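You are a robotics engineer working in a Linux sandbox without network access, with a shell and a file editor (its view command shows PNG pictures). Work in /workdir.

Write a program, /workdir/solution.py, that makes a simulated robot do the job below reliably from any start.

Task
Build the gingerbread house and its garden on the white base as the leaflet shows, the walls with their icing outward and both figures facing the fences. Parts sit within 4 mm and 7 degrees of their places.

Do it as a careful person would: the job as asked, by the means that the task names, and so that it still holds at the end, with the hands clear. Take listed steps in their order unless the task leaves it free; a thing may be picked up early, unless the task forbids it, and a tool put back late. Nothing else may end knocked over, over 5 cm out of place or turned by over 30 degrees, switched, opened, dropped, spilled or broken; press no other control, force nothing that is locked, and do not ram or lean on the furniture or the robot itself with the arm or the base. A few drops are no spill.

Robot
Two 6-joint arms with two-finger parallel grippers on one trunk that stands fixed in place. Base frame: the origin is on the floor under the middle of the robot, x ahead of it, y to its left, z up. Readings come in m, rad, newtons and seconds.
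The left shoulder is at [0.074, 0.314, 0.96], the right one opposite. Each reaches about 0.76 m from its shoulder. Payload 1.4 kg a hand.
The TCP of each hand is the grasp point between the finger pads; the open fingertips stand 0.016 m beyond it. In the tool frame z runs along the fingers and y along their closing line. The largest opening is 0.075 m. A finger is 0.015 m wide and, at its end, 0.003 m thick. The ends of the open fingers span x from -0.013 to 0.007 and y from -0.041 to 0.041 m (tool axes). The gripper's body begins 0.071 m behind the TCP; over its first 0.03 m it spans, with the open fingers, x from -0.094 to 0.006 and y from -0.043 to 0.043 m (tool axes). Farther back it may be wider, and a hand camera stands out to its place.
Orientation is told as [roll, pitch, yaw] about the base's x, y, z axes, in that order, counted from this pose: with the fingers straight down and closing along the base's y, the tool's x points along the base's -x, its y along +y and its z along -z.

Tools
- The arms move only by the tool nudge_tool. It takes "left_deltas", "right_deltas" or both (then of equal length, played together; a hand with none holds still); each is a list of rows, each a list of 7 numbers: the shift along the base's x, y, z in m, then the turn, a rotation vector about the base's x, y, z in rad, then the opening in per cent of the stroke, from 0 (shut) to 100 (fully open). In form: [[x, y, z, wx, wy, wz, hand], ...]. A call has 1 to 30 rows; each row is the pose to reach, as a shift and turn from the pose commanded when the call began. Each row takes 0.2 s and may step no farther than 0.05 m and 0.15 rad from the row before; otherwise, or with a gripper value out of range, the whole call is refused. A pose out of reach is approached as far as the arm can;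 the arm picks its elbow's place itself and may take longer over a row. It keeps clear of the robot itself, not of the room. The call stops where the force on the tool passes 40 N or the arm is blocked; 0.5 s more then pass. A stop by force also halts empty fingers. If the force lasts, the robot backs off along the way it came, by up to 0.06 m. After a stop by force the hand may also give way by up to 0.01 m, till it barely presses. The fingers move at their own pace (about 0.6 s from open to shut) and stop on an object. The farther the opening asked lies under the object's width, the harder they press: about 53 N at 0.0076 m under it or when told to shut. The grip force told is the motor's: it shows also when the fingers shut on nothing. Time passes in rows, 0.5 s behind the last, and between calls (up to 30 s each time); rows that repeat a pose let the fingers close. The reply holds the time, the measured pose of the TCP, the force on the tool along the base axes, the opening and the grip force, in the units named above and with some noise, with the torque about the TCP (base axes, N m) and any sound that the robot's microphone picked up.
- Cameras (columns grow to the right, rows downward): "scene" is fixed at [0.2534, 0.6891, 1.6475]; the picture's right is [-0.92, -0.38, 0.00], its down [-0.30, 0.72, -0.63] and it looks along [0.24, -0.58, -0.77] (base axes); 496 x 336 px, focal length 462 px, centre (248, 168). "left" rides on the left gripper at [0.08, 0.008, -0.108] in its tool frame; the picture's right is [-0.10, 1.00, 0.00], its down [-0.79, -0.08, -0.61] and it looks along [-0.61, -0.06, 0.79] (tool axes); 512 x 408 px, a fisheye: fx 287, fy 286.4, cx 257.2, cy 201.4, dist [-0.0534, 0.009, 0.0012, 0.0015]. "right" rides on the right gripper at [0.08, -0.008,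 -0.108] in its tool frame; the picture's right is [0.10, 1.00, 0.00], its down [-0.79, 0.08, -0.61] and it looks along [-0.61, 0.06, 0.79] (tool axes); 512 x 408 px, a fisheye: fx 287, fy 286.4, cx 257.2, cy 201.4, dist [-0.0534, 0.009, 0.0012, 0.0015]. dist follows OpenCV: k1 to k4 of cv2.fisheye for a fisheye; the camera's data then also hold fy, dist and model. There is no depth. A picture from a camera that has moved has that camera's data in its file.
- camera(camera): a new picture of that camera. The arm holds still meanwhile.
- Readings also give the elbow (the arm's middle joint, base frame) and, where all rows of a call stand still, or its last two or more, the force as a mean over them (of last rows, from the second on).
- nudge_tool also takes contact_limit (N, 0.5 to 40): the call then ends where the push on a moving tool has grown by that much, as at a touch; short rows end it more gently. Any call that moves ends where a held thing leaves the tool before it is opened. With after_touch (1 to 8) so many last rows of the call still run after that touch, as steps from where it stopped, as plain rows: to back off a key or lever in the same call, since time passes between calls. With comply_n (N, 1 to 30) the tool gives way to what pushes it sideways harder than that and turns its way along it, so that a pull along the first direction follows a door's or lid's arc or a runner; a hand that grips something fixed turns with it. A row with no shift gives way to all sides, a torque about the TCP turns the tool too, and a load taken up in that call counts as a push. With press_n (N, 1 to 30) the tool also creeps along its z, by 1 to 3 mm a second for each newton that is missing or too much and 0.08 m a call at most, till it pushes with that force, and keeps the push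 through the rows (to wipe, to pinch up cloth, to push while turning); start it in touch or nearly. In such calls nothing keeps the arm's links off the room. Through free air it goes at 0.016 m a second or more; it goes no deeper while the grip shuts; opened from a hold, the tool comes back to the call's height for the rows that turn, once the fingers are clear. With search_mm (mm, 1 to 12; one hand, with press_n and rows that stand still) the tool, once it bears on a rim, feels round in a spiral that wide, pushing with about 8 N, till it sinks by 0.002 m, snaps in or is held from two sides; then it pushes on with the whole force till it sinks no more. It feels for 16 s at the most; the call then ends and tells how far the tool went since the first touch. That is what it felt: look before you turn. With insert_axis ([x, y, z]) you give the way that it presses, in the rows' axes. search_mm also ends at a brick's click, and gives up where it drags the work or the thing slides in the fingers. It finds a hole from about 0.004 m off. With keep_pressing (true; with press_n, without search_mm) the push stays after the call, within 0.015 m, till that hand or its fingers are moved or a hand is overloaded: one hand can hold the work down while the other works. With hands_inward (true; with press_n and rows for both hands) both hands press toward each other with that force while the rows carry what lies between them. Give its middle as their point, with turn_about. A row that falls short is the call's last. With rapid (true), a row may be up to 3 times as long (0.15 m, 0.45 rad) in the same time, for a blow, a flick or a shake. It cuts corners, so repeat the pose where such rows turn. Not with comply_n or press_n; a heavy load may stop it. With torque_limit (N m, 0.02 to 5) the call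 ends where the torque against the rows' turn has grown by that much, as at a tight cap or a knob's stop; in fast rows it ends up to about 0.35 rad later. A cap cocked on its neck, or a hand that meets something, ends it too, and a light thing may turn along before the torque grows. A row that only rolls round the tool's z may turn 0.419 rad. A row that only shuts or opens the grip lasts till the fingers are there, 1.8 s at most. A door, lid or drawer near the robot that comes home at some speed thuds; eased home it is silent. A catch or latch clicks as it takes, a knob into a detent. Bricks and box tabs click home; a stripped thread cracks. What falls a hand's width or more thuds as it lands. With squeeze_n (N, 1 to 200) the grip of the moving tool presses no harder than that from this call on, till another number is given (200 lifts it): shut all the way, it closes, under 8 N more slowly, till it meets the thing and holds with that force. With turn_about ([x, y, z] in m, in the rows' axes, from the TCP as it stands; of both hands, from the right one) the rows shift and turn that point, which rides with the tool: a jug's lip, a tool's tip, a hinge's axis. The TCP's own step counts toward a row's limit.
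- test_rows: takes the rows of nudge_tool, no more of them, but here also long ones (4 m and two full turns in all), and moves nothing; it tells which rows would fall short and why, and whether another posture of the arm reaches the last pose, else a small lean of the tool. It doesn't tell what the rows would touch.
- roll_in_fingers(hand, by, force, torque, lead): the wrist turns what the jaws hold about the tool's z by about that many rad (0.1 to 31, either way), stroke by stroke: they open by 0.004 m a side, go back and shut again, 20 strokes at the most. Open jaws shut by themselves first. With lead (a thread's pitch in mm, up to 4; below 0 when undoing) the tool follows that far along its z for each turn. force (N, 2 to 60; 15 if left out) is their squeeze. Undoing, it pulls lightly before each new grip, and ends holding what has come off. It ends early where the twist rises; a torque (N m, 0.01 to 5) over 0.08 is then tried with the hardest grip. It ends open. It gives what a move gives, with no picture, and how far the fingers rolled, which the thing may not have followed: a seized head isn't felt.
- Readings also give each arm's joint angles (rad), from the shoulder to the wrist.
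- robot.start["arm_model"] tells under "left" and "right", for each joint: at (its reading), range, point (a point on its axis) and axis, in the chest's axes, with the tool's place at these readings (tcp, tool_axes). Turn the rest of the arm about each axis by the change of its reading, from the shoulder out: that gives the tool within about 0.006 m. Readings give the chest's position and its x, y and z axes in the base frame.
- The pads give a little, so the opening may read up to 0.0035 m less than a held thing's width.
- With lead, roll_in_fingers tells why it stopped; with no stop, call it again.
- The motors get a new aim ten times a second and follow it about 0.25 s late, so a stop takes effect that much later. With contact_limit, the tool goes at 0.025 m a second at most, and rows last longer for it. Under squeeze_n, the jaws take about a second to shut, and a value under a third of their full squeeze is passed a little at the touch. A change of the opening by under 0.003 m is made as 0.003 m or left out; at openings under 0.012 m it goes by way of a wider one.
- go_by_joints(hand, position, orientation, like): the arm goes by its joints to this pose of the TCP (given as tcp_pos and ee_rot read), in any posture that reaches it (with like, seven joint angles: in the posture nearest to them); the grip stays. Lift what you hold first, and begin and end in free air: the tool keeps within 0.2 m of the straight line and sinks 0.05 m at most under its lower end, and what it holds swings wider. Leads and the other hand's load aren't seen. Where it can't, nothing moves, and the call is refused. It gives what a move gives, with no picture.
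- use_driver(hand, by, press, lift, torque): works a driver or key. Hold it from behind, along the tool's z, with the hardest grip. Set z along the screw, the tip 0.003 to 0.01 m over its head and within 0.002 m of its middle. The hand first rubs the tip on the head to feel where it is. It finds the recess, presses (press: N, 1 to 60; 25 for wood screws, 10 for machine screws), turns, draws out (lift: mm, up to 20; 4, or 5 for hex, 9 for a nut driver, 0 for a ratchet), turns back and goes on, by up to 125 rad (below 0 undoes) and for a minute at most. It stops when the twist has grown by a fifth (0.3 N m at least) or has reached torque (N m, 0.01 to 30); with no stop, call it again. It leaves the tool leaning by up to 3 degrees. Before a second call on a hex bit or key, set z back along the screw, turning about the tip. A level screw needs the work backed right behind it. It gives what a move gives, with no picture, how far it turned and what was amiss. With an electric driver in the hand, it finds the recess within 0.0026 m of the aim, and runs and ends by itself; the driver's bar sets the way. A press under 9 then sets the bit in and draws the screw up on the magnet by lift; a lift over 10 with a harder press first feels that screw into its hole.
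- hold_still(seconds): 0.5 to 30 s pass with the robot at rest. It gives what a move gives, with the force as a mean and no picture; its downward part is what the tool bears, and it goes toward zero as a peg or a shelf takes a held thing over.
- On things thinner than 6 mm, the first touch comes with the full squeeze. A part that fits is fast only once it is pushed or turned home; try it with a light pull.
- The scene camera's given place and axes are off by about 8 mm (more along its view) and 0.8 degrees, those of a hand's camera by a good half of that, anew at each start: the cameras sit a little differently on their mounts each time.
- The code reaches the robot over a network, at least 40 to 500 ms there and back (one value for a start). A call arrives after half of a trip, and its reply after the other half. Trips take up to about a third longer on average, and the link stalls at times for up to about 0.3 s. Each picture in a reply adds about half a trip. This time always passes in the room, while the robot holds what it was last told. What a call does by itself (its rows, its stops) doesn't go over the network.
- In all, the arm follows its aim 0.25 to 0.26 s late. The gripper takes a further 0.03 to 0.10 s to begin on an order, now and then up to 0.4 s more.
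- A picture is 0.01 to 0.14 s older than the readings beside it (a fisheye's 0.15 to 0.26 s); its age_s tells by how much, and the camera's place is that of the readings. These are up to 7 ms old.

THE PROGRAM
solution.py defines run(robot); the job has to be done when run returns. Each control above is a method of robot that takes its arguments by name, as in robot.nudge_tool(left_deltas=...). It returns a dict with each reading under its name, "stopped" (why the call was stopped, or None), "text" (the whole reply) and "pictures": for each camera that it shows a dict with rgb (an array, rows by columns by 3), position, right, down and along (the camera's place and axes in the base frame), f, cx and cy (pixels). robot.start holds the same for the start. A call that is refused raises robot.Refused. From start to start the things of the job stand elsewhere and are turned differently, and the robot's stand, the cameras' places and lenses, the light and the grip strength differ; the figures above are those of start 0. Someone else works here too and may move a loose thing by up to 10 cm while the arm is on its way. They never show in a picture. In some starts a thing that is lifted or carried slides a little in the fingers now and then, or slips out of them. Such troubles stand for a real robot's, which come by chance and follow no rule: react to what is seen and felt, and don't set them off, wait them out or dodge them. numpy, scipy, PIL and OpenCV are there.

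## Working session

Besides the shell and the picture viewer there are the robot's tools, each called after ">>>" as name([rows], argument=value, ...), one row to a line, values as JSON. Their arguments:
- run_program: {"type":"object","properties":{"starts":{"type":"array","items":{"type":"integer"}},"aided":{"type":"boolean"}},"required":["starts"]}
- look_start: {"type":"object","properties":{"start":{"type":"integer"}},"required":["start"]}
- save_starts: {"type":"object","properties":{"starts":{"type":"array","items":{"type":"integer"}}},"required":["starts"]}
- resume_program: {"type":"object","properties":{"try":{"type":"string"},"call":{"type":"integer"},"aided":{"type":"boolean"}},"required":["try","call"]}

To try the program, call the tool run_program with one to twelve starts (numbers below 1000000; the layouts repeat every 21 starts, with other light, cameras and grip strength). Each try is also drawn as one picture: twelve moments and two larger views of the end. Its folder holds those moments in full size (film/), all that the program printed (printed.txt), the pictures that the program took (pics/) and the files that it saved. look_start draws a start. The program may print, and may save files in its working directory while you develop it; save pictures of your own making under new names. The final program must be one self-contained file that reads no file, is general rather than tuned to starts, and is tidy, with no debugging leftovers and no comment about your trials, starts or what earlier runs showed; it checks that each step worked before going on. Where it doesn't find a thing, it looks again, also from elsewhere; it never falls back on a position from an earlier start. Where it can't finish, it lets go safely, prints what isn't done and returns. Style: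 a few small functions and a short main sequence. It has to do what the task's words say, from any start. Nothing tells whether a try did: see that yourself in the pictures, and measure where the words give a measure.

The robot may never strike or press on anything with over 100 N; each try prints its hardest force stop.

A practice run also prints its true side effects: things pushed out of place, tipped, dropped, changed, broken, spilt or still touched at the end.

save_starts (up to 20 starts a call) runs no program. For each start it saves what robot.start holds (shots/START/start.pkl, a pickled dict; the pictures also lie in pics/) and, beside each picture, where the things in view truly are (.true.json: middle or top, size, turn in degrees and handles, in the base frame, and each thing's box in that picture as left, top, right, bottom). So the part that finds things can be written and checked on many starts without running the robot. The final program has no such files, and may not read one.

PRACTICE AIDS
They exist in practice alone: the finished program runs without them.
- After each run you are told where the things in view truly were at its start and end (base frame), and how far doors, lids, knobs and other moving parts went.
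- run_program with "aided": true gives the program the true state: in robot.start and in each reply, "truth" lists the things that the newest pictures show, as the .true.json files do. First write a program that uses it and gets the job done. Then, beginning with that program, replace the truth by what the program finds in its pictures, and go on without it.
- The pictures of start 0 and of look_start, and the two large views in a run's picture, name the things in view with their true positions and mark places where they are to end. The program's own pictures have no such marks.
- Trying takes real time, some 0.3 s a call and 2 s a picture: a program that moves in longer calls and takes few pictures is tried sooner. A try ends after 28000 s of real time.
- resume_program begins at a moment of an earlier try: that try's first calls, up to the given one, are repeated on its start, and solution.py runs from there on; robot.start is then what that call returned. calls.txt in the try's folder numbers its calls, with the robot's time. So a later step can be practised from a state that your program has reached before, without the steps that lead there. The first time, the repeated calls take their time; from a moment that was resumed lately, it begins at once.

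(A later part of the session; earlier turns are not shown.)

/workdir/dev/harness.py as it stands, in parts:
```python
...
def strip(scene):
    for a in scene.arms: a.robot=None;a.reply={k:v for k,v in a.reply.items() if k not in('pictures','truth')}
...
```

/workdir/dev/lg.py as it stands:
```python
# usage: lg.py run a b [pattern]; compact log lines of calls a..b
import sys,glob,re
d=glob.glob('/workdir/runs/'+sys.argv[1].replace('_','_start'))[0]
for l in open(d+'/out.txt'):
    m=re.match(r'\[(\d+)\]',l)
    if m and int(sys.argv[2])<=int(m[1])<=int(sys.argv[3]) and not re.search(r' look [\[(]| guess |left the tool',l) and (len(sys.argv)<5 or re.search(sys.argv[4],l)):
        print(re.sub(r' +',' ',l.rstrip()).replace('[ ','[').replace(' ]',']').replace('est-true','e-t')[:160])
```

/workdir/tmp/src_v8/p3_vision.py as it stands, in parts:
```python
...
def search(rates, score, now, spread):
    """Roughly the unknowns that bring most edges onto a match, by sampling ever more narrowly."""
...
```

```bash
cd /workdir && sed -n '260,268p' runs/047_start349/calls.txt | cut -c1-260; grep -n "^\[26[3-9]\]" runs/047_start349/out.txt | cut -c1-220; echo; sed -n '234,243p' runs/047_start345/calls.txt | cut -c1-220;  grep -n "^\[23[6-9]\]\|^\[24[0-1]\]" runs/047_start345/out.txt | cut -c1-220; ls runs/047_start345/pics | sed -n '60,75p'; cat src/p4_arm.py
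```

```text
260 720.1 s nudge_tool
261 722.6 s nudge_tool
262 723.6 s nudge_tool
263 725.6 s nudge_tool
264 733.4 s nudge_tool
265 736.2 s nudge_tool
266 737.0 s go_by_joints
267 737.9 s nudge_tool
268 741.1 s nudge_tool
166:[263]   lifted 18.8 mm 3.7 N  
167:[265] STOPPED stopped in row 9 (left hand): the held thing left the tool; the commanded pose is now the measured one
168:[266] MISHAP the roof is lost

234 657.1 s nudge_tool
235 657.2 s camera
236 657.3 s camera
237 660.5 s nudge_tool
238 661.8 s nudge_tool
239 664.0 s nudge_tool
240 664.0 s camera
241 664.2 s camera
242 673.1 s nudge_tool
243 674.2 s nudge_tool
160:[236]   look [181 209] [306 498]  
161:[236]   hold 0.74 3.8 N [  0.4  18.8 -10.7] [14.   0.  -0.4] | est-true [15.3 -4.2 -0.3] yaw 0.3 tilt 0/0
162:[236]   hover [0.7 1.9 5.7] [ 0.  -0.3  0. ] 
163:[237]   home [-0.1  2.7  1.1] [ 0.  -0.1  0.1] 
164:[241]   look [214 236] [344 527]  
165:[241]   placed 0.03 off 0.75 [ 1.9 -2.6  0.3] [-0.1 -0.3  0.7] | est-true [-168.7  -81.9   14.3] yaw 2.2 tilt 0/0
114_right.png
119_left.json
119_left.png
120_right.json
120_right.png
125_right.json
125_right.png
127_right.json
127_right.png
134_right.json
134_right.png
145_right.json
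145_right.png
147_left.json
147_left.png
151_right.json


# ---------------------------------------------------------------- an arm: its calibration, its hand and its motion

STROKE, PAD = 75 * MM, 8 * MM
FINGER_SKINS, HAND_SKIN = [skin(faces) for faces in FINGERS], skin(PALM + CAMERA, 11 * MM)


class Arm:
    """Poses are true ones in the base frame; joint angles are as the motors read them."""
    DOUBT = np.array([16, 16, 8, 15, 15, 25] + [10, 15, 20, 40, 20, 20] + [5, 5] + [4, 4, 5, 7, 7, 7]) * 1e-3
    FRICTION, DROOP = np.array([[5, 15, 10, 9, 9.5, 8], [0, -3.5, -6, 0, 0, 0]]) * 1e-3

    def __init__(self, robot, name):
        self.robot, self.name, self.side = robot, name, 1 if name == 'left' else -1
        self.errors, self.doubt, self.slop = np.zeros(len(self.DOUBT)), np.diag(self.DOUBT), pose()
        self.read(robot.start)
        self.sent, self.aim, self.grip = forward(self.q, self.side), self.q, self.opening
        self.mount = inv(self.sent) @ View(robot.start['pictures'][name]).pose
        self.friction, self.droop = self.FRICTION, self.DROOP
        self.parked = inverse(pose((0.24, 0.5 * self.side, 0.99)) @ FINGERS_DOWN, self.side)[0]
        self.part, self.hold, self.share = None, None, 1

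    def read(self, reply):
        turn = Rotation.from_euler('xyz', reply[self.name + '_ee_rot']).as_rotvec()
        self.q = inverse(pose(reply[self.name + '_tcp_pos'], turn) @ FINGERS_DOWN, self.side)[0]
        self.opening, self.squeeze, self.reply = reply[self.name + '_opening'], reply[self.name + '_grip_force'], reply

    # The errors are: the arm's footing (6), joint offsets (6), sag of shoulder and wrist (2), the camera's seat (6).
    # The slop is what they left unexplained at the last look.

    @staticmethod
    def offsets(q, errors):
        sag = errors[..., 12:14] * np.sin(np.stack([q[..., 1], q[..., 1:4].sum(-1)], -1))
        return errors[..., 6:12] + sag @ np.eye(6)[[1, 3]]

    def tool_at(self, q, errors=None):
        errors = self.errors if errors is None else errors
        return self.slop @ twist(errors[..., :6]) @ forward(q + self.offsets(q, errors), self.side)

    def camera_at(self, q, errors=None):
        errors = self.errors if errors is None else errors
        return self.tool_at(q, errors) @ self.mount @ pose(errors[..., 14:17], errors[..., 17:])

    @property
    def tool(self):
        return self.tool_at(self.q)

    def joints(self, tools):
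        """Joint angles for tool pose(s), and the leeway in m (a radian of joint travel counts as 0.15 m)."""
        q, spare = inverse(inv(self.slop @ twist(self.errors[:6])) @ tools, self.side)
        q = q - self.offsets(q, self.errors)
        travel = np.minimum(np.delete(q - JOINT_MIN, 2, -1).min(-1), (JOINT_MAX - q).min(-1))
        return q, np.minimum(spare - 4 * MM, 0.15 * (travel - 0.03))

    def nearest(self, tool):
        """Joint angles for a tool pose; if it is out of reach, those that miss it least at the pads or the held part's foot."""
        q, bounds = self.joints(tool)[0], (JOINT_MIN + 0.017, JOINT_MAX - 0.017)
        if (q == np.clip(q, *bounds)).all():
            return q
        points = apply(self.hold, self.part.foot) if self.part else [Z * PAD]

        def miss(angles):
            tried = self.tool_at(angles)
            return np.r_[(apply(tried, points) - apply(tool, points)).ravel() / len(points) ** 0.5, 0.02 * rotvec(tried @ inv(tool))] / MM

        return least_squares(miss, np.clip(q, *bounds), bounds=bounds, max_nfev=25).x

    def hand(self, tool=None):
        tool = self.tool if tool is None else tool
        return [Body('hand', PALM, tool)] + [Body('hand', faces, tool @ pose(Y * side * self.opening / 2)) for faces, side in zip(FINGERS, (1, -1))]

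    def limb(self):
        """Cubes that stand for the forearm, the wrist and the camera."""
        return [Body('arm', CAMERA, self.tool)] + [Body('arm', CUBE, pose(centre)) for centre in self.spheres(self.q)]

    def load(self):
        return apply(self.hold, skin(self.part.faces)) if self.part else ()

    def view(self):
        view = View(self.robot.camera(camera=self.name)['pictures'][self.name])
        self.q, self.slop = inverse(view.pose @ inv(self.mount), self.side)[0], pose()
        view.pose, view.masks = self.camera_at(self.q), self.hand()
        return view

    def freedom(self, view, riders):
        """How the doubt about the errors would move the view and what rides with the hand."""
        tried = self.errors + self.doubt.T * 1e-3
        moves = [motion_of(place(self.q, tried) @ inv(place(self.q))).T * 1e3 for place in (self.camera_at, self.tool_at)]
        return {view: moves[0], **dict.fromkeys(riders, moves[1])}

    def learn(self, view, unknowns, cover):
        self.errors = self.errors + self.doubt @ unknowns
        self.slop = view.pose @ inv(self.camera_at(self.q))
        self.doubt = np.linalg.cholesky(self.doubt @ cover @ self.doubt.T + np.diag(self.DOUBT * 0.004) ** 2)

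    def spheres(self, q):
        """Centres of 4 cm spheres that cover the forearm and the wrist."""
        _, elbow, first, wrist = links(q + self.offsets(q, self.errors), self.side)
        motor = unit(np.cross(np.cross(Z, wrist - shoulder(self.side)), first - wrist))
        centres = [elbow + (first - elbow) * share for share in (0.2, 0.4, 0.6, 0.8, 1)] + [(first + wrist) / 2, wrist, wrist + 0.06 * motor]
        return apply(twist(self.errors[:6]), np.stack(centres, -2))

    def between(self, a, b, pace):
        distance, angle = gap(forward(a, self.side), forward(b, self.side))
        count = int(max(distance / 0.04, angle / 0.13, abs(b - a).max() / 0.15) / pace) + 1
        return list(np.linspace(a, b, count + 1)[1:])

    def send(self, aims, opening=None):
        """Gives the motors these aims in turn. A light grip is at times told as lost, so the squeeze decides about that."""
        aims = np.clip(aims, JOINT_MIN - [0, 0, 0.1, 0, 0, 0], JOINT_MAX)
        aims = [step for a, b in zip([self.aim, *aims], aims) for step in self.between(a, b, 1)]
        now, rest = (aims, []) if len(aims) <= 30 else (aims[:28] + aims[27:28] * 2, aims[28:])
        self.grip = self.grip if opening is None else np.clip(opening, 0, STROKE)
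        tools = forward(np.array(now), self.side)
        rows = np.c_[tools[:, :3, 3] - self.sent[:3, 3], rotvec(tools @ inv(self.sent)), np.full(len(tools), min(100, 100 * self.grip / STROKE))]
        try:
            reply = self.robot.nudge_tool(**{self.name + '_deltas': rows.tolist()})
        except self.robot.Refused as refusal:
            raise Trouble(f'a move of the {self.name} arm was refused: {refusal}') from refusal
        self.read(reply)
        self.sent, self.aim = tools[-1], now[-1]
        if reply['stopped'] or 'out of reach' in reply['text']:
            self.sent, self.aim = forward(self.q, self.side), self.q
            self.pin()
        if 'would meet' in reply['text']:
            raise Trouble(f'the robot is in the way of its {self.name} arm')
        if reply['stopped']:
            row = re.search(r'row (\d+).*left the tool', reply['stopped'])
            if not row:
                raise Trouble(f'the {self.name} arm was stopped: {reply["stopped"]}')
            rest = aims[min(int(row[1]), len(aims)) - 1:]
        if self.part and self.squeeze < 1.2:
            raise Lost(self.part)
        if rest:
            self.send(rest)

    def pin(self):
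        """Commands the present aim outright: rows count from the commanded pose, which stops and long calls leave some millimetres off."""
        turn = Rotation.from_matrix((self.sent @ inv(FINGERS_DOWN))[:3, :3]).as_euler('xyz')
        with contextlib.suppress(self.robot.Refused):
            for _ in range(3):
                self.read(self.robot.go_by_joints(hand=self.name, position=self.sent[:3, 3].tolist(), orientation=turn.tolist(),
                                                  like=list(self.reply[self.name + '_joint angles'])))
                if not self.reply['stopped']:
                    break

    def follow(self, path, pace=0.7, opening=None):
        """Goes through joint angles, aiming ahead of each joint by its friction; at rest that lead is taken back."""
        lead, aims = np.clip(self.aim - self.droop - self.q, -self.friction, self.friction), []
        for a, b, speed in zip([self.q, *path], path, np.broadcast_to(pace, len(path))):
            lead = np.where(abs(b - a) > 0.002, np.sign(b - a) * self.friction, lead)
            aims += [step + self.droop + lead for step in self.between(a, b, speed)]
        self.send(aims + [aims[-1], aims[-1], path[-1] + self.droop], opening)

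    def glide(self, tools, pace):
        """Goes through tool poses along straight lines."""
        path = []
        for a, b in zip([self.tool, *tools], tools):
            distance, angle = gap(a, b)
            path += map(self.nearest, blend(a, b, np.linspace(0, 1, int(max(distance, 0.15 * angle) / (10 * MM)) + 2)[1:]))
        self.follow(path, pace)

    def approach(self, start, end):
        """Comes slowly to the end pose with all joints under way, and learns their friction and droop from what the pads miss by."""
        first, last = self.nearest(start), self.nearest(end)
        way = np.where(last - first > -0.004, 1, -1)
        first = last - way * np.maximum(abs(last - first), 0.02)
        self.follow([first, last + 0.4 * (first - last), last], (0.5, 0.15, 0.07))
        tools = forward(last + np.eye(7, 6) * MM, self.side) @ pose(Z * PAD)
        effects = np.c_[tools[:6, :3, 3] - tools[6, :3, 3], 0.1 * rotvec(tools[:6] @ inv(tools[6]))] / MM
        miss = np.linalg.solve(effects @ effects.T + 0.05 ** 2 * np.eye(6), effects @ effects.T @ (last - self.q))
        miss *= 0.008 / max(0.008, abs(miss).max())
        self.friction = np.clip(self.friction + 0.3 * miss * way, 0.4 * self.FRICTION, 1.8 * self.FRICTION)
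        self.droop = np.clip(self.droop + 0.55 * miss, self.DROOP - 0.012, self.DROOP + 0.012)

    def jaws(self, opening):
        self.send([self.aim], opening)

    def pinch(self, width):
        """Closes lightly on a part and tells whether the jaws hold it.

        Counted from shut, the jaws stop at whole millimetres, under 12 mm at even ones. Asked for a little more than such a stop,
        they go there gently; asked for a little less, they snap at the part and crush it.
        """
        before, t0 = self.opening, self.reply['clock']  #D
        self.jaws(MM * (2 * np.floor(width / MM / 2 - 0.25) + 0.5 if width < 13 * MM else np.floor(width / MM - 1.4) + 0.3))
        note('pinch %.1f > %.1f mm %.1f N %.1f s' % (before / MM, self.opening / MM, self.squeeze, self.reply['clock'] - t0))
        return self.squeeze > 2

    def let_go(self, opening):
        self.part = None
        self.send([self.q + self.droop], opening)
```

View /workdir/runs/047_start349/film.png

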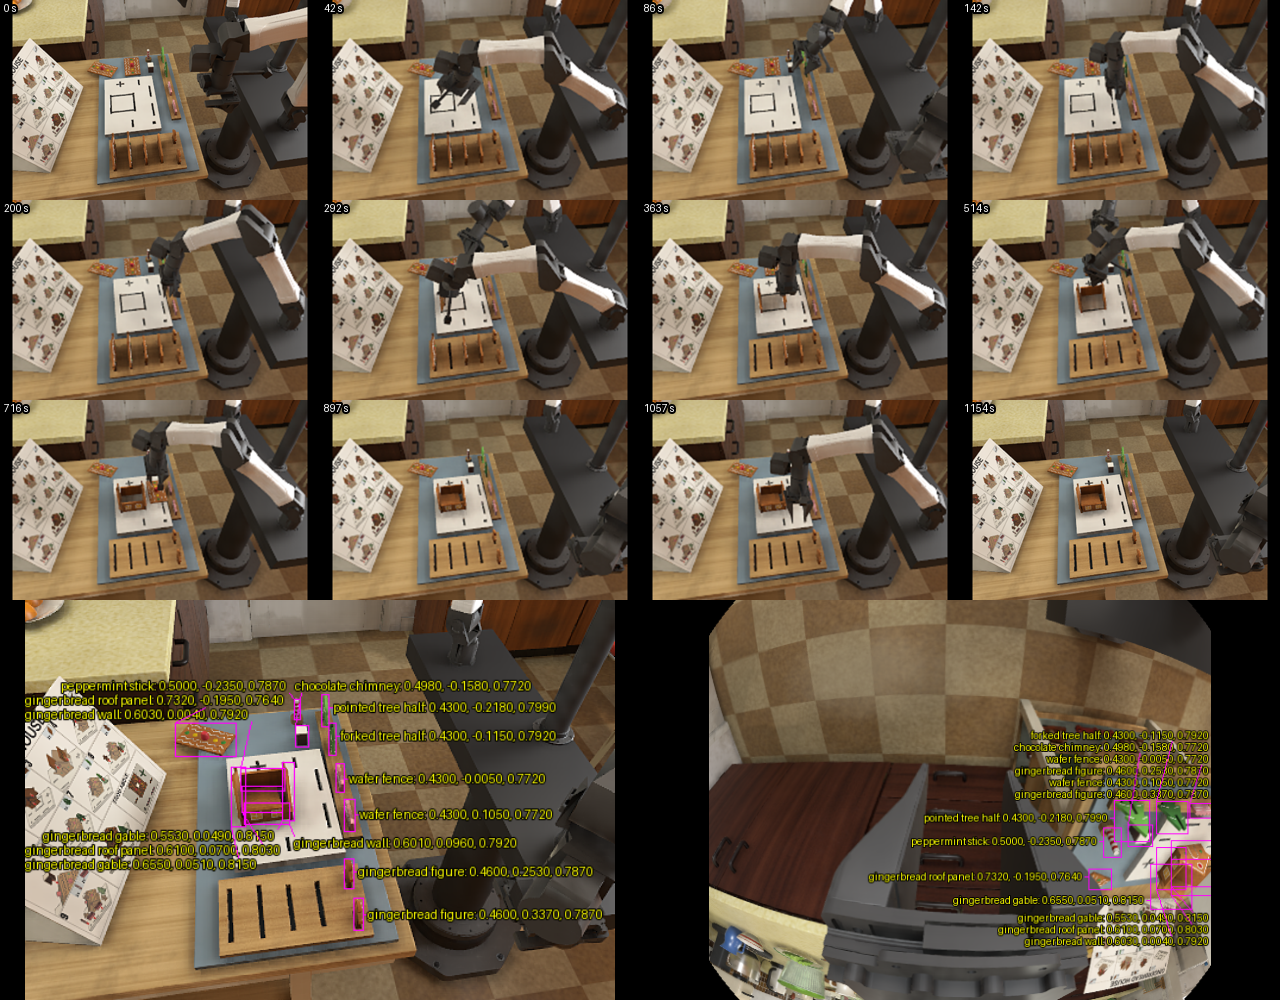

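```bash
cd /workdir && python3 dev/lg.py 047_341 362 420 | cut -c1-150; echo; python3 dev/lg.py 047_352 326 410 | cut -c1-150; cat tmp/s1.py
```

```text
[364] placed 0.80 off 0.14 [0.5 -0.2 -0.6] [0.2 0. -0.3] | e-t [3. -1.3 -0.9] yaw -0.7 tilt 40/40
[364] CHECKPOINT put real 2188 cpu 279 clock 1010
[364] roof [0. 0. 18.] r c3.9 tilt 43 camdn lean 0/0 open 40/40 to [35. -30.]
[370] rest 0.83 [-0.7 -0.4 0.2] [-0.5 0.3 -0.2] | e-t [1.1 -3.4 -0.] yaw -1.1 tilt 0/0
[372] cage [0. -0.6 -0.4] [-0.5 0.2 -0.1]
[373] pinch 40.1 > 18.7 mm 4.4 N 1.0 s
[374] lifted 18.4 mm 2.9 N
[376] MISHAP the roof is lost
[382] CHECKPOINT put real 2255 cpu 287 clock 1057
[382] roof [0. 0. 18.] r c6.1 tilt 39 camdn lean 0/0 open 40/40 to [35. -30.]
[387] rest 0.88 [-0.8 -0.6 -0.5] [-0.5 -0.1 0.] | e-t [1.4 -2.7 0.1] yaw -0.7 tilt 0/0
[389] cage [-1.5 1.2 -2.4] [-0.2 -0.1 0.2]
[390] cage [-1.8 1. 0.] [-0.1 -0.3 0.1]
[391] cage [-1.2 -1.1 -0.7] [-0. -0.1 -0.]
[392] pinch 40.1 > 18.7 mm 4.2 N 1.0 s
[393] lifted 18.7 mm 3.8 N
[400] hold 0.75 0.77 2.6 N [2.8 3.6 -5.2] [-0.6 0.3 3.3] | e-t [2.2 -1.1 0.2] yaw -1.7 tilt 40/40
[400] stance 0.0 > 0.0 lean 0
[404] hold 0.33 0.77 1.6 N [3. 6.9 -5.8] [7.8 0.9 4.8] | e-t [1.6 -1.4 -0.3] yaw -1.5 tilt 32/32
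[404] hover [1. 3.6 4.3] [8.5 0.2 1.3]
[404] stance 0.0 > 1.5 lean 0
[405] MISHAP the roof is lost
[412] CHECKPOINT put real 2496 cpu 313 clock 1152
[412] roof [0. 0. 18.] r c3.2 tilt 27 camdn lean 0/0 open 40/40 to [35. -30.]
[417] rest 0.89 [0.7 -0.3 -0.8] [-0.8 -0.4 -0.2] | e-t [2.4 -1.3 -0.5] yaw -0.3 tilt 0/0
[419] cage [-1. 1.3 -0.3] [-0.3 -0.2 0.1]
[420] pinch 40.1 > 18.7 mm 3.6 N 1.0 s

[326] placed 0.88 off 0.10 [-0.1 0.1 -0.6] [0.4 0.1 -0.] | e-t [-1.5 3.9 -0.8] yaw 2.1 tilt 40/40
[326] CHECKPOINT put real 1993 cpu 237 clock 954
[326] rake 52 22.0 180 [-1. -0.1 0.] [0.3 15. 5.4 2. 15.5 15.2] [2.8 2. 61.8]
[334] cage [0.5 5.7 -2.8] [-0.6 0.3 -0.]
[335] cage [0. -0.2 -0.1] [-0.1 0.1 -0.1]
[342] roof [0. 0. 18.] r c6.7 tilt 48 camdn lean 0/0 open 40/40 to [-36. -248.]
[347] rest 0.62 [0.2 -1.7 -0.7] [-1.1 0.8 -0.6] | e-t [11.6 8.8 0.2] yaw 1.5 tilt 1/0
[349] cage [-0.9 -1.2 -0.8] [-0.1 -0.1 -0.2]
[350] pinch 40.0 > 18.7 mm 3.4 N 1.0 s
[351] lifted 18.7 mm 3.7 N
[353] MISHAP the roof is lost
[359] CHECKPOINT put real 2171 cpu 262 clock 1059
[359] roof [0. 0. 18.] r c6.2 tilt 39 camdn lean 0/0 open 40/40 to [35. -30.]
[364] rest 0.78 [0.3 -2.3 -1.3] [-0.8 -0.5 0.2] | e-t [12.1 8.7 -1.] yaw 2.3 tilt 0/0
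[366] cage [0.8 3.3 -0.6] [-0.1 -0.2 -0.]
[367] cage [0.1 1.3 -0.1] [0.1 -0. 0.]
[368] pinch 40.0 > 18.7 mm 3.9 N 1.1 s
[369] lifted 18.7 mm 3.9 N
[371] MISHAP the roof is lost
[377] CHECKPOINT put real 2276 cpu 269 clock 1104
[377] roof [0. 0. 18.] r c6.6 tilt 39 camdn lean 0/0 open 40/40 to [35. -30.]
[382] rest 0.78 [0.3 -1.9 -1.2] [-0.8 0.5 0.] | e-t [11. 7.8 -0.9] yaw 2.6 tilt 0/0
[384] cage [-4.2 -0.1 -1.7] [-0.1 -0. 0.2]
[385] cage [-0.3 -1.5 0.8] [0.3 0.1 -0.1]
[386] pinch 40.0 > 18.7 mm 3.8 N 1.1 s
[387] lifted 18.7 mm 3.6 N
[393] hold 0.70 0.70 3.5 N [0.8 0.5 0.6] [-0.9 -0.2 -0.1] | e-t [2.1 4.4 -0.] yaw 3.1 tilt 41/41
[393] stance 0.5 > 0.5 lean 0
[397] hold 0.39 0.56 3.7 N [1.1 1.2 -1.6] [-1.1 -0.3 -0.3] | e-t [1.8 5.3 -1.9] yaw 2.1 tilt 40/33
[397] hover [0.5 -1.1 2.2] [-0.3 -0.1 -0.]
[397] stance 0.5 > 0.3 lean 0
[401] hold 0.30 0.53 3.9 N [1.4 2.7 1.2] [5.7 -0.5 -0.1] | e-t [2.1 4.5 0.3] yaw 2.2 tilt 33/33
[401] hover [0.3 0.6 8.] [6.6 -0.1 0.1]
[401] stance 0.3 > inf lean None
[402] MISHAP the roof does not go into its place
[402] CHECKPOINT put real 2455 cpu 296 clock 1187
[402] roof [-1. -1. 18.] r c6.5 tilt 45 camdn lean 0/0 open 38/38 to [-60. -104.]
[408] hold 0.72 3.5 N [0.2 3.6 1.2] [6.4 -0.5 0.4] | e-t [4.6 -0.1 0.] yaw 1.9 tilt 1/1
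[408] stance 0.3 > 0.3 lean 0
# real losses: a stop 'left the tool' with no squeeze after it
import pickle,glob,numpy as np,re
np.set_printoptions(precision=3,suppress=True,linewidth=200)
for d in sorted(glob.glob('/workdir/runs/0[34]*')):
    try: SH,LOG=pickle.load(open(d+'/log.pkl','rb'))
    except Exception: continue
    out=open(d+'/out.txt').read().split('\n');prev={}
    for n,kw,r in LOG:
        k=[a for a in kw if 'deltas' in a]
        if not k: continue
        h=k[0][:-7]
        if r['stopped'] and 'left the tool' in r['stopped'] and r[h+'_grip_force']<1.0 and h in prev and prev[h][h+'_grip_force']>2:
            cur=[l for l in out if re.match(r'\[\d+\] [a-z ]+ \[.*cam',l) and int(l[1:l.index(']')])<n]
            print(d[-12:],n,cur[-1][:22] if cur else '',r['stopped'][11:17],'of',len(kw[k[0]]),'t %.0f'%r['clock'],'from',np.array(prev[h][h+'_tcp_pos']),'to',np.array(r[h+'_tcp_pos']),'open',r[h+'_opening'],prev[h][h+'_opening'],'F',r[h+'_grip_force'])
        prev[h]=r
```

```bash
cd /workdir && cat src/p6a_scene.py src/p5_room.py; cat dev/harness.py | head -70
```

```text
# ---------------------------------------------------------------- what is known of the kit, and looking at it

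BOARD_HEIGHT = 0.752
BACK, NOWHERE = pose(-Z * 45 * MM), pose(-Z)


class Seat:
    """A place for a part: a pose on a support, the depth and width of its slot, and the poses by which the part comes there.

    The axes lie across, along and out of the slot, in the part's own frame.
    """

    def __init__(self, support, place, depth=0, width=0, way=(), catches=()):
        self.support, self.place, self.depth, self.width = support, place, depth * MM, width * MM
        self.catches, self.up = [height * MM for height in (depth, *catches) if height], place[2, :3]
        self.way, self.mishaps = list(way) or [self.above(self.depth + 28 * MM)], 0
        self.axes = spin(X, -np.arctan2(*self.up[1:]) * bool(depth))

    def above(self, height):
        return pose(self.up * height)

    def foot(self, part):
        heights = part.points @ self.up
        return part.points[heights < heights.min() + 1 * MM]

    @property
    def pose(self):
        return self.support.pose @ self.place


def spot(x, y, z=0, yaw=0):
    return pose(np.array([x, y, z]) * MM, Z * yaw * DEG)


class Scene:
    """The two arms, and where the board, the base and the parts are thought to be."""

    def __init__(self, robot):
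        self.arms = [Arm(robot, 'left'), Arm(robot, 'right')]
        kit = pose((0.54, 0, BOARD_HEIGHT))
        self.board, self.base = Body('board', BOARD, kit), Body('base', BASE, kit)
        self.parts = [Body(kind, SHAPES[kind], kit @ spot(x, y)) for kind, x, y in RACKED]
        for part, (kind, x, y) in zip(self.parts, RACKED):
            part.seat = Seat(self.board, spot(x, y), 16 if kind == 'stick' else RACK_TOP, 10)
        self.parts += [Body(kind, SHAPES[kind], NOWHERE) for kind in ('roof', 'roof', 'chimney')]
        self.luck = np.random.default_rng(0)

    def on(self, support):
        return [support] + [part for part in self.parts if part.seat and part.seat.support is support]

    def other(self, arm):
        return self.arms[arm is self.arms[0]]

    def table(self):
        return Body('table', TABLE, self.board.pose)

    def room(self, *but, shunned=None):
        things = [self.board, self.base, Body('', SURROUNDS, self.board.pose), Body('', SHELF, pose())] + [part for part in self.parts if part.seat]
        return Room([thing for thing in things if thing not in but], shunned)

    def travel(self, arm, goal, opening=None):
        """Takes an arm through free air to joint angles."""
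        other = self.other(arm)
        room = self.room(shunned=arm_points(other, other.q, other.opening, other.load()))
        arm.follow(route(arm, room, goal, arm.load()), (0.3, 0.5, 0.5, 0.3) if arm.part else (0.5, 0.8, 0.8, 0.5), opening=opening)

    def ready(self, arm, tool, opening):
        """Brings the open hand to just before a grip. First the fingers shut once in free air, which sets their count."""
        self.park(self.other(arm))
        rises = np.array([raised(arm, arm.q, height) for height in (0, 0.03, 0.07, 0.12)])
        k = np.argmax(np.minimum(self.room().clearance(arm_points(arm, rises, 0)), 10 * MM))
        if k:
            self.travel(arm, rises[k])
        arm.jaws(0)
        arm.jaws(opening)
        self.travel(arm, arm.nearest(tool @ BACK))
        arm.pin()

    def park(self, arm):
        if abs(arm.parked - arm.q).max() > 0.1:
            self.travel(arm, arm.parked)

    def look(self, *arms, reaches=(14, 4), slid=1):
        """Takes pictures and places them by the board and the base; the arms' calibrations learn from that."""
        views, freedoms = [arm.view() for arm in arms], []
        for arm, view in zip(arms, views):
            riders = view.masks + [arm.part] * bool(arm.part)
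            if arm.part:
                arm.part.pose = arm.tool @ arm.hold
            freedoms += [arm.freedom(view, riders), loose([view] + riders, view.pose, 0.7, 0.15)]
        for arm, view in zip(arms, views):
            view.masks = view.masks + self.other(arm).hand() + self.other(arm).limb()
        freedoms.append(loose(self.on(self.base), self.base.pose, (slid, slid, 0), (0, 0, 0.3 * slid)))
        found, agree = fit(views, [self.board, self.base], self.parts, freedoms, reaches)  #F found, _ = fit(views, [self.board, self.base], self.parts, freedoms, reaches)
        for arm, view, (unknowns, cover) in zip(arms, views, found[::2]):
            arm.learn(view, unknowns, cover)
        note('look %s %s' % (agree[self.base], agree[self.board]))
        return views

    def refine(self, views, part, freedom, reaches=(10, 4)):
        """Fits a part to placed views; gives the share of its edges that agree."""
        good, total = fit(views, [self.board, self.base] + self.parts + [self.table()], [], [freedom], reaches)[1][part]
        return good / (total + 10)

    def find_kit(self):
        """Finds the board in the pictures of both hands, and starts their calibration."""
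        for x, y, pitch in ((0.3, 0.19, 0), (0.42, 0.19, -20), (0.3, 0.33, -10), (0.36, 0.16, 10)):
            views, matches = [], []
            for arm in self.arms:
                arm.follow([inverse(pose((x, y * arm.side, 0.99), Y * pitch * DEG) @ FINGERS_DOWN, arm.side)[0]])
                arm.errors, arm.doubt = np.zeros(len(arm.DOUBT)), np.diag(arm.DOUBT)
                views.append(arm.view())
            grid, kit = floor_plan(np.array([0.54, 0, BOARD_HEIGHT]), 0.55, 5 * MM), self.on(self.board) + [self.base]
            rests = spin(Z, np.arange(-16, 17, 4) * DEG)
            scans = scan([Chart(view, []) for view in views], BOARD + BASE, rests, grid)
            place = leaders((area, pose(point) @ rest) for rest, areas in zip(rests, scans) for area, point in peaks(areas, grid, 1))[0][1]
            for body in kit:
                body.pose = place @ body.seat.place if body.seat else place
            for arm, view, doubt in zip(self.arms, views, (1, 0)):
                freedoms = [arm.freedom(view, view.masks), loose([view] + view.masks, view.pose, 1.5, 0.3),
                            loose(kit, place, np.array([15, 15, 0]) * doubt + 0.01, np.array([0, 0, 2]) * doubt)]
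                found, agree = fit([view], [self.board, self.base] + self.parts, [], freedoms, (44, 22, 10, 4))
                arm.learn(view, *found[0])
                matches.append(agree[self.base])
            if all(good > 0.6 * total + 20 for good, total in matches):
                return
        raise Trouble('the kit was not found')

    def vantages(self, arm, target, distances, room, dip=0.6):
        """Joint angles from which the arm's camera looks down at the target, well clear of the things."""
        tools = pose(turn=self.luck.uniform(-0.8, 0.8, (2500, 3)) * (1, 1, 0)) @ spin(Z, self.luck.uniform(-2.4, 2.4, 2500)) @ FINGERS_DOWN
        cameras = tools @ arm.mount
        rays = unit(cameras[:, :3, 2] - 0.3 * cameras[:, :3, 1])
        tools[:, :3, 3] = target - self.luck.uniform(*distances, (2500, 1)) * rays - cameras[:, :3, 3]
        q, leeway = arm.joints(tools)
        q = q[(leeway > 8 * MM) & (q[:, 1] > -0.55) & (rays[:, 2] < -dip) & (tools[:, 2, 3] > BOARD_HEIGHT + 0.09)][:300]
        return q[room.clearance(arm_points(arm, q, arm.opening)) > 20 * MM] if len(q) else q

    def inspect(self, place, part=None):
        """Pictures of a place from two sides, taken by the nearer arm; the first is from above, or where the part that is there shows best."""
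        arm, views = self.arms[int(place[1] < 0)], []
        self.park(self.other(arm))
        for far, dip in ((0.27, 0.65), (0.34, 0.45), (0.5, 0.3)):
            q = self.vantages(arm, place, (far - 0.09, far), self.room(), min(dip, 0.4) if part else dip)
            if len(q) > 10:
                break
        else:
            return views
        eyes = arm.camera_at(q)[:, :3, 3]
        sides = unit(eyes - place)
        first = self.clearest(eyes, part) if part else np.argmax(sides[:, 2] - 0.1 * abs(q - arm.q).max(1))
        for k in first, np.argmax(np.linalg.norm(sides - sides[first], axis=1) - 0.15 * abs(q - q[first]).max(1)):
            self.travel(arm, q[k], 40 * MM)
            views += self.look(arm)
        return views

    def watch(self, arm, part, tools):
        """Sends the other arm to a new place from which it sees most of a part on its way through these tool poses; gives the arms that can look."""
        other, there = self.other(arm), Body(part.name, part.faces, tools[-1] @ arm.hold)
        room = self.room(shunned=np.vstack(arm_points(arm, arm.joints(np.array(tools + [tools[-1] @ BACK]))[0], 30 * MM, arm.load())))
        q = self.vantages(other, there.middle + (tools[0] - tools[-1])[:3, 3] / 3, (0.22, 0.42), room, 0.35)
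        if not len(q):
            return [arm]
        eyes = other.camera_at(q)[:, :3, 3]
        away = np.linalg.norm(eyes - other.camera_at(other.q)[:3, 3], axis=1)
        fresh = away >= min(0.1, np.median(away))
        self.travel(other, q[fresh][self.clearest(eyes[fresh], there, arm.hand(tools[-1]))])
        return [arm, other]

    def clearest(self, eyes, part, more=()):
        """Which of the eyes sees most of a part."""
        facing = abs(unit(eyes - part.middle) @ part.pose[:3, 2 if part.name == 'roof' else 0]) * (part.name not in ('chimney', 'stick'))
        promise = (0.2 + facing) / np.linalg.norm(eyes - part.middle, axis=1) * self.luck.uniform(0.7, 1, len(eyes))
        things = [part, *more] + [other for other in self.parts if other.seat and other is not part]
        return max(np.argsort(-promise)[:30], key=lambda k: showing(things, eyes[k], part.middle) * np.linalg.norm(eyes[k] - part.middle) ** 0.5)

    def calibrate(self, arm):
        """Looks at the kit from the postures that teach most about the arm's errors."""
        for x, y in ((-40, 60), (-20, 130), (0, 20), (-60, 100)):
            q = self.vantages(arm, at(self.board.pose, np.array([x, y * arm.side, 20]) * MM), (0.24, 0.26), self.room())
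            if len(q):
                tried = arm.errors + arm.doubt.T[:, None] * 1e-3
                moves = inv(arm.camera_at(q)) @ arm.camera_at(q, tried)
                unsure = np.sqrt(((moves[..., :3, 3] * 3) ** 2).sum((0, 2)) + ((moves[..., :3, :3] - np.eye(3)) ** 2).sum((0, 2, 3)) / 2)
                self.travel(arm, q[np.argmax(unsure / (4 + abs(q - arm.q).max(1)))])
                self.look(arm, reaches=(30, 10, 4))


# ---------------------------------------------------------------- free room

SHELF = block(box(0, 0, 350, 900), 600, 885, GREY) + block(box(-50, 0, 300, 160), 885, 1500, GREY)
SURROUNDS = block(box(200, 0, 900, 900), -40, -12, WOOD) + loft(level(box(350, 50, 306, 500), -12), level(box(400, 50, 206, 500), 330), WHITE)
LOWER_HALF = unit(np.array([p for p in itertools.product((-1, 0, 1), (-1, 0, 1), (-1, 0)) if any(p)], float)) * 0.042


class Room:
    """How high the things stand, over a grid of the base frame; also spread sideways by some margins."""
    CELL, CORNER, SIZE = 2 * MM, np.array([-0.2, -0.8]), (650, 800)
    MARGINS = np.array([0, 2, 4, 6, 10, 16, 24]) * MM

    def __init__(self, bodies, shunned=None):
        heights = np.zeros(self.SIZE, np.float32)
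        if shunned is not None:
            np.maximum.at(heights, self.cells(shunned), shunned[:, 2] + 25 * MM)
            heights = self.spread(heights, 25 * MM)
        for body, face in ((body, face) for body in bodies for face in body.faces):
            normal = body.pose[:3, :3] @ face.normal
            if normal[2] > 0.05:
                loop = apply(body.pose, face.loops[0])
                mask = np.zeros(self.SIZE, np.uint8)
                cv2.fillPoly(mask, [np.round((apply(body.pose, edge)[:, 1::-1] - self.CORNER[::-1]) / self.CELL * 16).astype(np.int32)
                                    for edge in face.loops], 1, shift=4)
                i, j = np.nonzero(mask)
                z = (normal @ loop[0] - (np.c_[i, j] * self.CELL + self.CORNER) @ normal[:2]) / normal[2]
                heights[i, j] = np.maximum(heights[i, j], np.minimum(z, loop[:, 2].max()))
        self.layers = np.stack([self.spread(heights, margin) for margin in self.MARGINS], -1)

    def spread(self, heights, margin):
        return cv2.dilate(heights, cv2.getStructuringElement(cv2.MORPH_ELLIPSE, (2 * round(margin / self.CELL) + 1,) * 2))

    def cells(self, points):
        return tuple(np.moveaxis(np.clip((points[..., :2] - self.CORNER) / self.CELL + 0.5, 0, np.subtract(self.SIZE, 1)).astype(np.int32), -1, 0))

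    def height(self, points, margin=0):
        return self.layers[..., np.searchsorted(self.MARGINS, margin)][self.cells(points)]

    def clearance(self, points):
        """The least distance from each set of points to the things, up to the largest margin; negative inside them."""
        above = (points[..., 2:].astype(np.float32) - self.layers[self.cells(points)]).min(-2)
        return np.where(above[..., 0] < 0, above[..., 0], np.minimum(above, self.MARGINS).max(-1))


def arm_points(arm, q, opening, load=()):
    """Points on the hand, the wrist and the load (given in the tool's frame) at joint angles q."""
    tool = arm.tool_at(q)
    apart = tool[..., None, :3, 1] * np.asarray(opening)[..., None, None] / 2
    wrist = (arm.spheres(q)[..., None, :] + LOWER_HALF).reshape(*q.shape[:-1], -1, 3)
    return np.concatenate([apply(tool, np.vstack([HAND_SKIN, np.reshape(load, (-1, 3))])), wrist,
                           apply(tool, FINGER_SKINS[0]) + apart, apply(tool, FINGER_SKINS[1]) - apart], -2)


def raised(arm, q, height):
    """Joint angles that hold the tool higher, turned as before; also a little nearer if the reach calls for it."""
    tool = arm.tool_at(q)
    inward = unit((shoulder(arm.side) - tool[:3, 3]) * (1, 1, 0))
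    higher, leeway = arm.joints(pose(height * (Z + np.outer((0, 0.1, 0.2, 0.3), inward))) @ tool)
    return np.clip(higher[np.minimum(leeway, 0).argmax()], JOINT_MIN + 0.04, JOINT_MAX - 0.04) if height else q


def route(arm, room, goal, load=()):
    """The lowest way by the joints to the goal that keeps well clear of the things, even if the load slides; nearer only at its ends."""
    load = np.vstack([load, load - arm.tool[2, :3] * 12 * MM]) if len(load) else load
    ends = room.clearance(arm_points(arm, np.array([arm.q, goal]), arm.opening, load))
    best, heights = (-np.inf, None, 0), (0, 0.03, 0.07, 0.12)
    for first, last, middle in sorted(itertools.product(heights, heights, (0, 0.06, 0.14)), key=sum):
        a, b = raised(arm, arm.q, first), raised(arm, goal, last)
        path = [a, raised(arm, (a + b) / 2, middle), b, goal]
        steps = np.array([q for p, r in zip([arm.q, *path], path) for q in arm.between(p, r, 0.25)])
        gone = np.cumsum(np.linalg.norm(np.diff(arm.tool_at(np.vstack([arm.q, steps]))[:, :3, 3], axis=0), axis=1))
        wanted = np.minimum(24 * MM, np.minimum(ends[0] + 0.3 * gone, ends[1] + 0.3 * (gone[-1] - gone))) - 4 * MM
        clear = room.clearance(arm_points(arm, steps, arm.opening, load))
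        if (clear >= wanted).all():
            return path
        best = max(best, (-np.sum(np.maximum(wanted - clear, 0) / (np.maximum(clear, 0) + 3 * MM)), path, clear.min()), key=lambda item: item[0])
    if best[2] < min(ends.min(), 0) - 4 * MM:
        raise Trouble(f'the {arm.name} arm has no free way')
    return best[1]
# dev harness: appended to the sources; logs, checkpoints, overlays
import pickle,time,sys,os,traceback,json
np.set_printoptions(precision=1,suppress=True,linewidth=220)
class Spy:
    def __init__(s,robot,n=0): s.robot=robot;s.start=robot.start;s.Refused=robot.Refused;s.n=n;s.truth={};s.truths=[];s.log=[]
    def __getattr__(s,k):
        f=getattr(s.robot,k)
        def g(**kw):
            s.n+=1;r=f(**kw)
            if k=='camera': s.truth=r.get('truth');s.truths.append(s.truth)
            else: s.log.append((s.n,kw,{a:b for a,b in r.items() if a not in('pictures','truth')}))
            if r.get('stopped'): say('STOPPED',r['stopped'])
            return r
        return g
OUT=None;SPY=None;T0=time.time()
def say(*a):
    print('[%d]'%SPY.n,*a,file=OUT,flush=True)
def six(t): return '%s %s'%(t[:3,3]*1e3,rotvec(t)/DEG)
NAMES={'roof':'roof panel','forked tree':'forked','pointed tree':'pointed'}
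def note(tag,t=None,part=None):
    e=''
    if part is not None:
        P=outline_points(part.faces);c=at(part.pose,(P.min(0)+P.max(0))/2);tr=truth(NAMES.get(part.name,part.name),c)
        if tr: e='| est-true %s yaw %.1f tilt %.0f/%s'%((c-tr['centre'])*1e3,(np.degrees(np.arctan2(part.pose[1,0],part.pose[0,0]))-tr['yaw']+45)%90-45,np.degrees(np.arccos(min(1,part.pose[2,2]))),tr['tilt'])
    say(' ',tag,six(t) if t is not None else '',e)
def truth(name,near):
    tr=SPY.truth;tr=tr.get('things',tr) if isinstance(tr,dict) else tr
    c=[t for t in tr or [] if name in t['name']]
    return min(c,key=lambda t:np.linalg.norm(np.array(t['centre'])-near)) if c else None
def strip(scene):
    for a in scene.arms: a.robot=None;a.reply={k:v for k,v in a.reply.items() if k not in('pictures','truth')}
class Pk(pickle.Pickler):
    def persistent_id(s,o):
        if isinstance(o,type) and o.__name__ in('Arm','Scene','Seat','Body','View','Face') and globals().get(o.__name__) is o: return 'c'+o.__name__
        if isinstance(o,Spy): return 'spy'
        if isinstance(o,list):
            for k,v in dict(SHAPES,board=BOARD,base=BASE,table=TABLE).items():
                if o is v: return 'f'+k
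class Un(pickle.Unpickler):
    def persistent_load(s,p): return SPY if p=='spy' else globals()[p[1:]] if p[0]=='c' else dict(SHAPES,board=BOARD,base=BASE,table=TABLE)[p[1:]]
def checkpoint(scene,tag):
    for a in scene.arms: a.reply={k:v for k,v in a.reply.items() if k not in('pictures','truth')}
    with open('ck_%d.pkl'%SPY.n,'wb') as f: Pk(f).dump(scene)
    say('CHECKPOINT',tag,'real %.0f cpu %.0f clock %.0f'%(time.time()-T0,time.process_time(),max(a.reply['clock'] for a in scene.arms)))
def restore(f):
    scene=Un(open(f,'rb')).load()
    for b in scene.parts+[scene.board,scene.base]: b.points=outline_points(b.faces);b.mishaps=getattr(b,'mishaps',0);b.foot=b.points[b.points[:,2]<1*MM]
    for a in scene.arms:
        if not hasattr(a,'friction'): a.friction,a.droop=np.array([5, 15, 10, 9, 9.5, 8]) * 1e-3, np.array([0, -3.5, -6, 0, 0, 0]) * 1e-3
    return scene
SHOTS=[]
_fit=fit
def fit(views,bodies,masks,freedoms,reaches=(14,4)):
    r=_fit(views,bodies,masks,freedoms,reaches)
    for v in views:
        if not hasattr(v,'n'): v.n=SPY.n
        SHOTS.append((v.n,v.pose.copy(),[(b.name,b.pose.copy()) for b in bodies+masks],[m.pose.copy() for m in v.masks],{b.name:a for b,a in r[1].items() if b.name in('base','board')}))
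    return r
def begin(robot,n=0):
    global OUT,SPY
    OUT=open('out.txt','w');SPY=Spy(robot,n);return SPY
def finish():
    pickle.dump((SHOTS,SPY.log),open('log.pkl','wb'));say('END real %.0f cpu %.0f'%(time.time()-T0,time.process_time()))
def desc(l):
    if l.source is None: l=l._replace(source=l.target)
    g=l.grip;return str((at(g,Z*PAD)*1e3).round())+' %s c%.1f tilt%3d cam%s lean %d/%d open %d/%d to %s'%(l.arm.name[0],l.cost,np.degrees(np.arccos(np.clip(-g[2,2],-1,1))),'dn' if g[2,0]<0 else 'up',round(l.source.lean/DEG),round(l.target.lean/DEG),l.source.opening/MM,l.target.opening/MM,(l.target.seat.place[:2,3]*1e3).round())
def score(robot):
    # true errors of the parts against the base, from the newest truths
    robot.camera(camera='scene');L=[t.get('things',t) if isinstance(t,dict) else t for t in SPY.truths[::-1] if t]
    b=next((x for t in L for x in t if 'house base' in x['name']),None)
```

```bash
cd /workdir && sed -i 's#runs/0\[34\]\*#runs/04[3457]*#' tmp/s1.py && python3 tmp/s1.py | cut -c1-200; grep -h " to \[" runs/04[3-7]*/out.txt | awk '{print $2}' | sort | uniq -c; echo; grep -H " to \[" runs/0[34]*/out.txt | grep -v "roof\|chimney" | python3 -c "
import sys,re,collections
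c=collections.Counter()
for l in sys.stdin:
    m=re.search(r'runs/(\S+)/out.txt:\[(\d+)\] ([a-z ]+) \[.* to \[\s*(-?\d+)\.\s+(-?\d+)\.',l)
    if not m: continue
    x,y=int(m[4]),int(m[5])
    if x%4==0 and y%8==0 and (x+140)%8==0 and (x,y) not in((84,0),(0,112),(-36,-88)) or (x,y)==(-36,-88): print(l.strip()[5:150])
" | tail -30
```

```text
043_start291 354 [343] roof [ 0.  0. 19 row 6  of 6 t 929 from [ 0.595 -0.297  0.777] to [ 0.593 -0.298  0.8  ] open 0.0179 0.0187 F 0.1
044_start307 312 [309] wall [ 1. 17. 50 row 14 of 20 t 1002 from [0.517 0.269 0.989] to [0.518 0.311 0.886] open 0.006 0.0067 F 0.1
044_start308 183 [175] wall [-0.  1. 55 row 10 of 11 t 566 from [0.421 0.247 0.839] to [0.42  0.246 0.834] open 0.0061 0.0067 F 0.0
047_start341 375 [364] roof [ 0.  0. 18 row 5  of 25 t 1040 from [ 0.699 -0.262  0.795] to [ 0.703 -0.21   0.838] open 0.018 0.0184 F 0.0
047_start349 265 [253] roof [ 0.  0. 19 row 9  of 19 t 736 from [0.535 0.067 0.944] to [0.583 0.097 0.96 ] open 0.0179 0.0188 F 0.0
047_start352 352 [342] roof [ 0.  0. 18 row 7  of 25 t 1043 from [ 0.72  -0.238  0.793] to [ 0.693 -0.248  0.811] open 0.018 0.0187 F 0.1
047_start352 370 [359] roof [ 0.  0. 18 row 8  of 30 t 1089 from [ 0.693 -0.242  0.789] to [ 0.692 -0.201  0.842] open 0.018 0.0187 F 0.0
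     81 chimney
     86 fence
     88 figure
     47 forked
    137 gable
     50 pointed
    126 roof
     44 stick
    164 wall

036_start215/out.txt:[163] wall [ 0.  0. 52.] l c19.1 tilt 20 camdn lean 0/0 open 27/27 to [-140.    8.]
039_start215/out.txt:[205] wall [ 0.  0. 52.] l c15.4 tilt 20 camdn lean 0/0 open 27/27 to [-100.    8.]
039_start226/out.txt:[152] wall [ 0.  0. 52.] l c15.5 tilt 20 camdn lean 0/0 open 27/27 to [-68.   0.]
040_start236/out.txt:[175] wall [  1. -35.  52.] l c19.8 tilt 50 camdn lean 0/0 open 26/26 to [-44. -80.]
042_start254/out.txt:[333] wall [ -1. -14.  55.] r c14.1 tilt 57 camdn lean 0/0 open 26/26 to [  52. -208.]
042_start257/out.txt:[188] wall [ 0.  0. 52.] l c15.0 tilt 20 camdn lean 0/0 open 27/27 to [-100.    8.]
043_start273/out.txt:[493] pointed tree [  1. -19.  24.] r c7.0 tilt 51 camdn lean 0/0 open 26/26 to [-116. -184.]
043_start276/out.txt:[223] wall [ -0. -32.  46.] l c14.8 tilt 34 camdn lean 0/0 open 26/26 to [-36.  96.]
043_start278/out.txt:[190] wall [ 0.  0. 52.] l c15.4 tilt 20 camdn lean 0/0 open 27/27 to [-100.    0.]
043_start282/out.txt:[221] gable [-1.  2. 92.] l c14.1 tilt 76 camdn lean 0/0 open 26/26 to [-100.  -80.]
044_start303/out.txt:[186] gable [-0.  0. 77.] r c16.9 tilt 70 camdn lean 0/0 open 26/26 to [-44. 144.]
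045_start320/out.txt:[175] wall [ 0.  0. 52.] l c15.7 tilt 20 camdn lean 0/0 open 27/27 to [-100.    0.]
045_start331/out.txt:[244] wall [ 0.  0. 52.] l c18.0 tilt  9 camup lean 0/0 open 27/27 to [-68.  16.]
045_start333/out.txt:[105] gable [ 0.  3. 89.] r c17.3 tilt 75 camdn lean 0/0 open 26/26 to [-60.  56.]
046_start321/out.txt:[71] wall [-7.  0. 32.] l c16.8 tilt 90 camdn lean 0/0 open 74/74 to [ 84. -32.]
047_start341/out.txt:[186] wall [ 0.  0. 52.] l c15.3 tilt 20 camdn lean 0/0 open 27/27 to [-100.    0.]
047_start345/out.txt:[66] gable [  0. -30.  70.] l c19.1 tilt 59 camdn lean -9/0 open 31/27 to [-36. -88.]
047_start345/out.txt:[224] gable [-0.  4. 93.] l c16.4 tilt 72 camdn lean 0/0 open 26/26 to [-100.  -80.]
```

```bash
cd /workdir && ls runs/047_start345/pics/*.png | sed -n '1,200p' | xargs -n1 basename | tr '\n' ' '; cat dev/raw.py | head -20
```

```text
000_left.png 000_right.png 000_scene.png 005_left.png 007_right.png 011_left.png 014_left.png 017_left.png 019_left.png 024_right.png 027_right.png 029_right.png 034_right.png 037_right.png 040_right.png 043_right.png 045_right.png 048_right.png 050_right.png 058_right.png 066_right.png 085_right.png 086_right.png 093_left.png 105_left.png 106_right.png 110_left.png 111_right.png 113_left.png 114_right.png 119_left.png 120_right.png 125_right.png 127_right.png 134_right.png 145_right.png 147_left.png 151_right.png 152_left.png 155_right.png 156_left.png 160_right.png 161_left.png 166_right.png 167_left.png 169_right.png 170_left.png 177_right.png 178_left.png 182_right.png 183_left.png 186_right.png 187_left.png 192_right.png 193_left.png 197_right.png 198_left.png 206_right.png 217_right.png 218_left.png 222_right.png 223_left.png 229_right.png 230_left.png 233_right.png 234_left.png 241_right.png 242_left.png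 250_left.png 262_left.png 263_right.png 269_left.png 270_right.png 275_left.png 276_right.png 280_left.png 281_right.png 286_right.png 288_right.png 292_right.png 294_right.png 296_right.png 299_right.png 301_right.png 303_right.png 305_right.png 307_right.png 310_right.png 312_right.png 314_right.png 316_right.png 318_right.png 320_right.png 323_right.png 325_right.png 327_right.png 329_right.png 332_left.png 334_left.png 337_left.png 339_left.png 342_right.png 344_right.png 347_left.png 349_left.png 352_left.png 354_left.png 356_left.png 358_left.png 361_right.png 363_right.png 366_right.png 368_right.png 370_right.png 372_right.png 374_right.png 376_right.png 378_right.png 380_right.png 383_right.png 385_right.png 388_left.png 390_left.png 392_left.png 395_left.png 399_right.png 401_right.png 404_left.png 406_left.png 408_left.png 410_left.png 413_left.png 415_left.png 417_scene.png # usage: raw.py out run:n,n,n ... ; montage of the program's raw pictures
exec(open('/workdir/dev/off.py').read())
ims=[]
for a in sys.argv[1:]:
    run,ns=a.split(':');SH,files,LOG=logged(run)
    for n in map(int,ns.split(',')):
        n=max(k for k in files if k<=n);im=cv2.imread(files[n]);s=os.path.basename(files[n]).split('_')[1][:1]
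        im=np.ascontiguousarray(np.rot90(im,2));cv2.putText(im,'%s %d %s'%(run[-3:],n,s),(5,20),0,.7,(0,255,255),2);ims.append(im)
mont(ims,'/workdir/tmp/raw.png',3)
```

```bash
cd /workdir && python3 dev/raw.py 047_345:235,236,240,241,244,247 && ls runs/047_start345/film
```

```text
00_0s.png
01_55s.png
02_82s.png
03_134s.png
04_166s.png
05_275s.png
06_352s.png
07_509s.png
08_644s.png
09_909s.png
10_1070s.png
11_1138s.png
```

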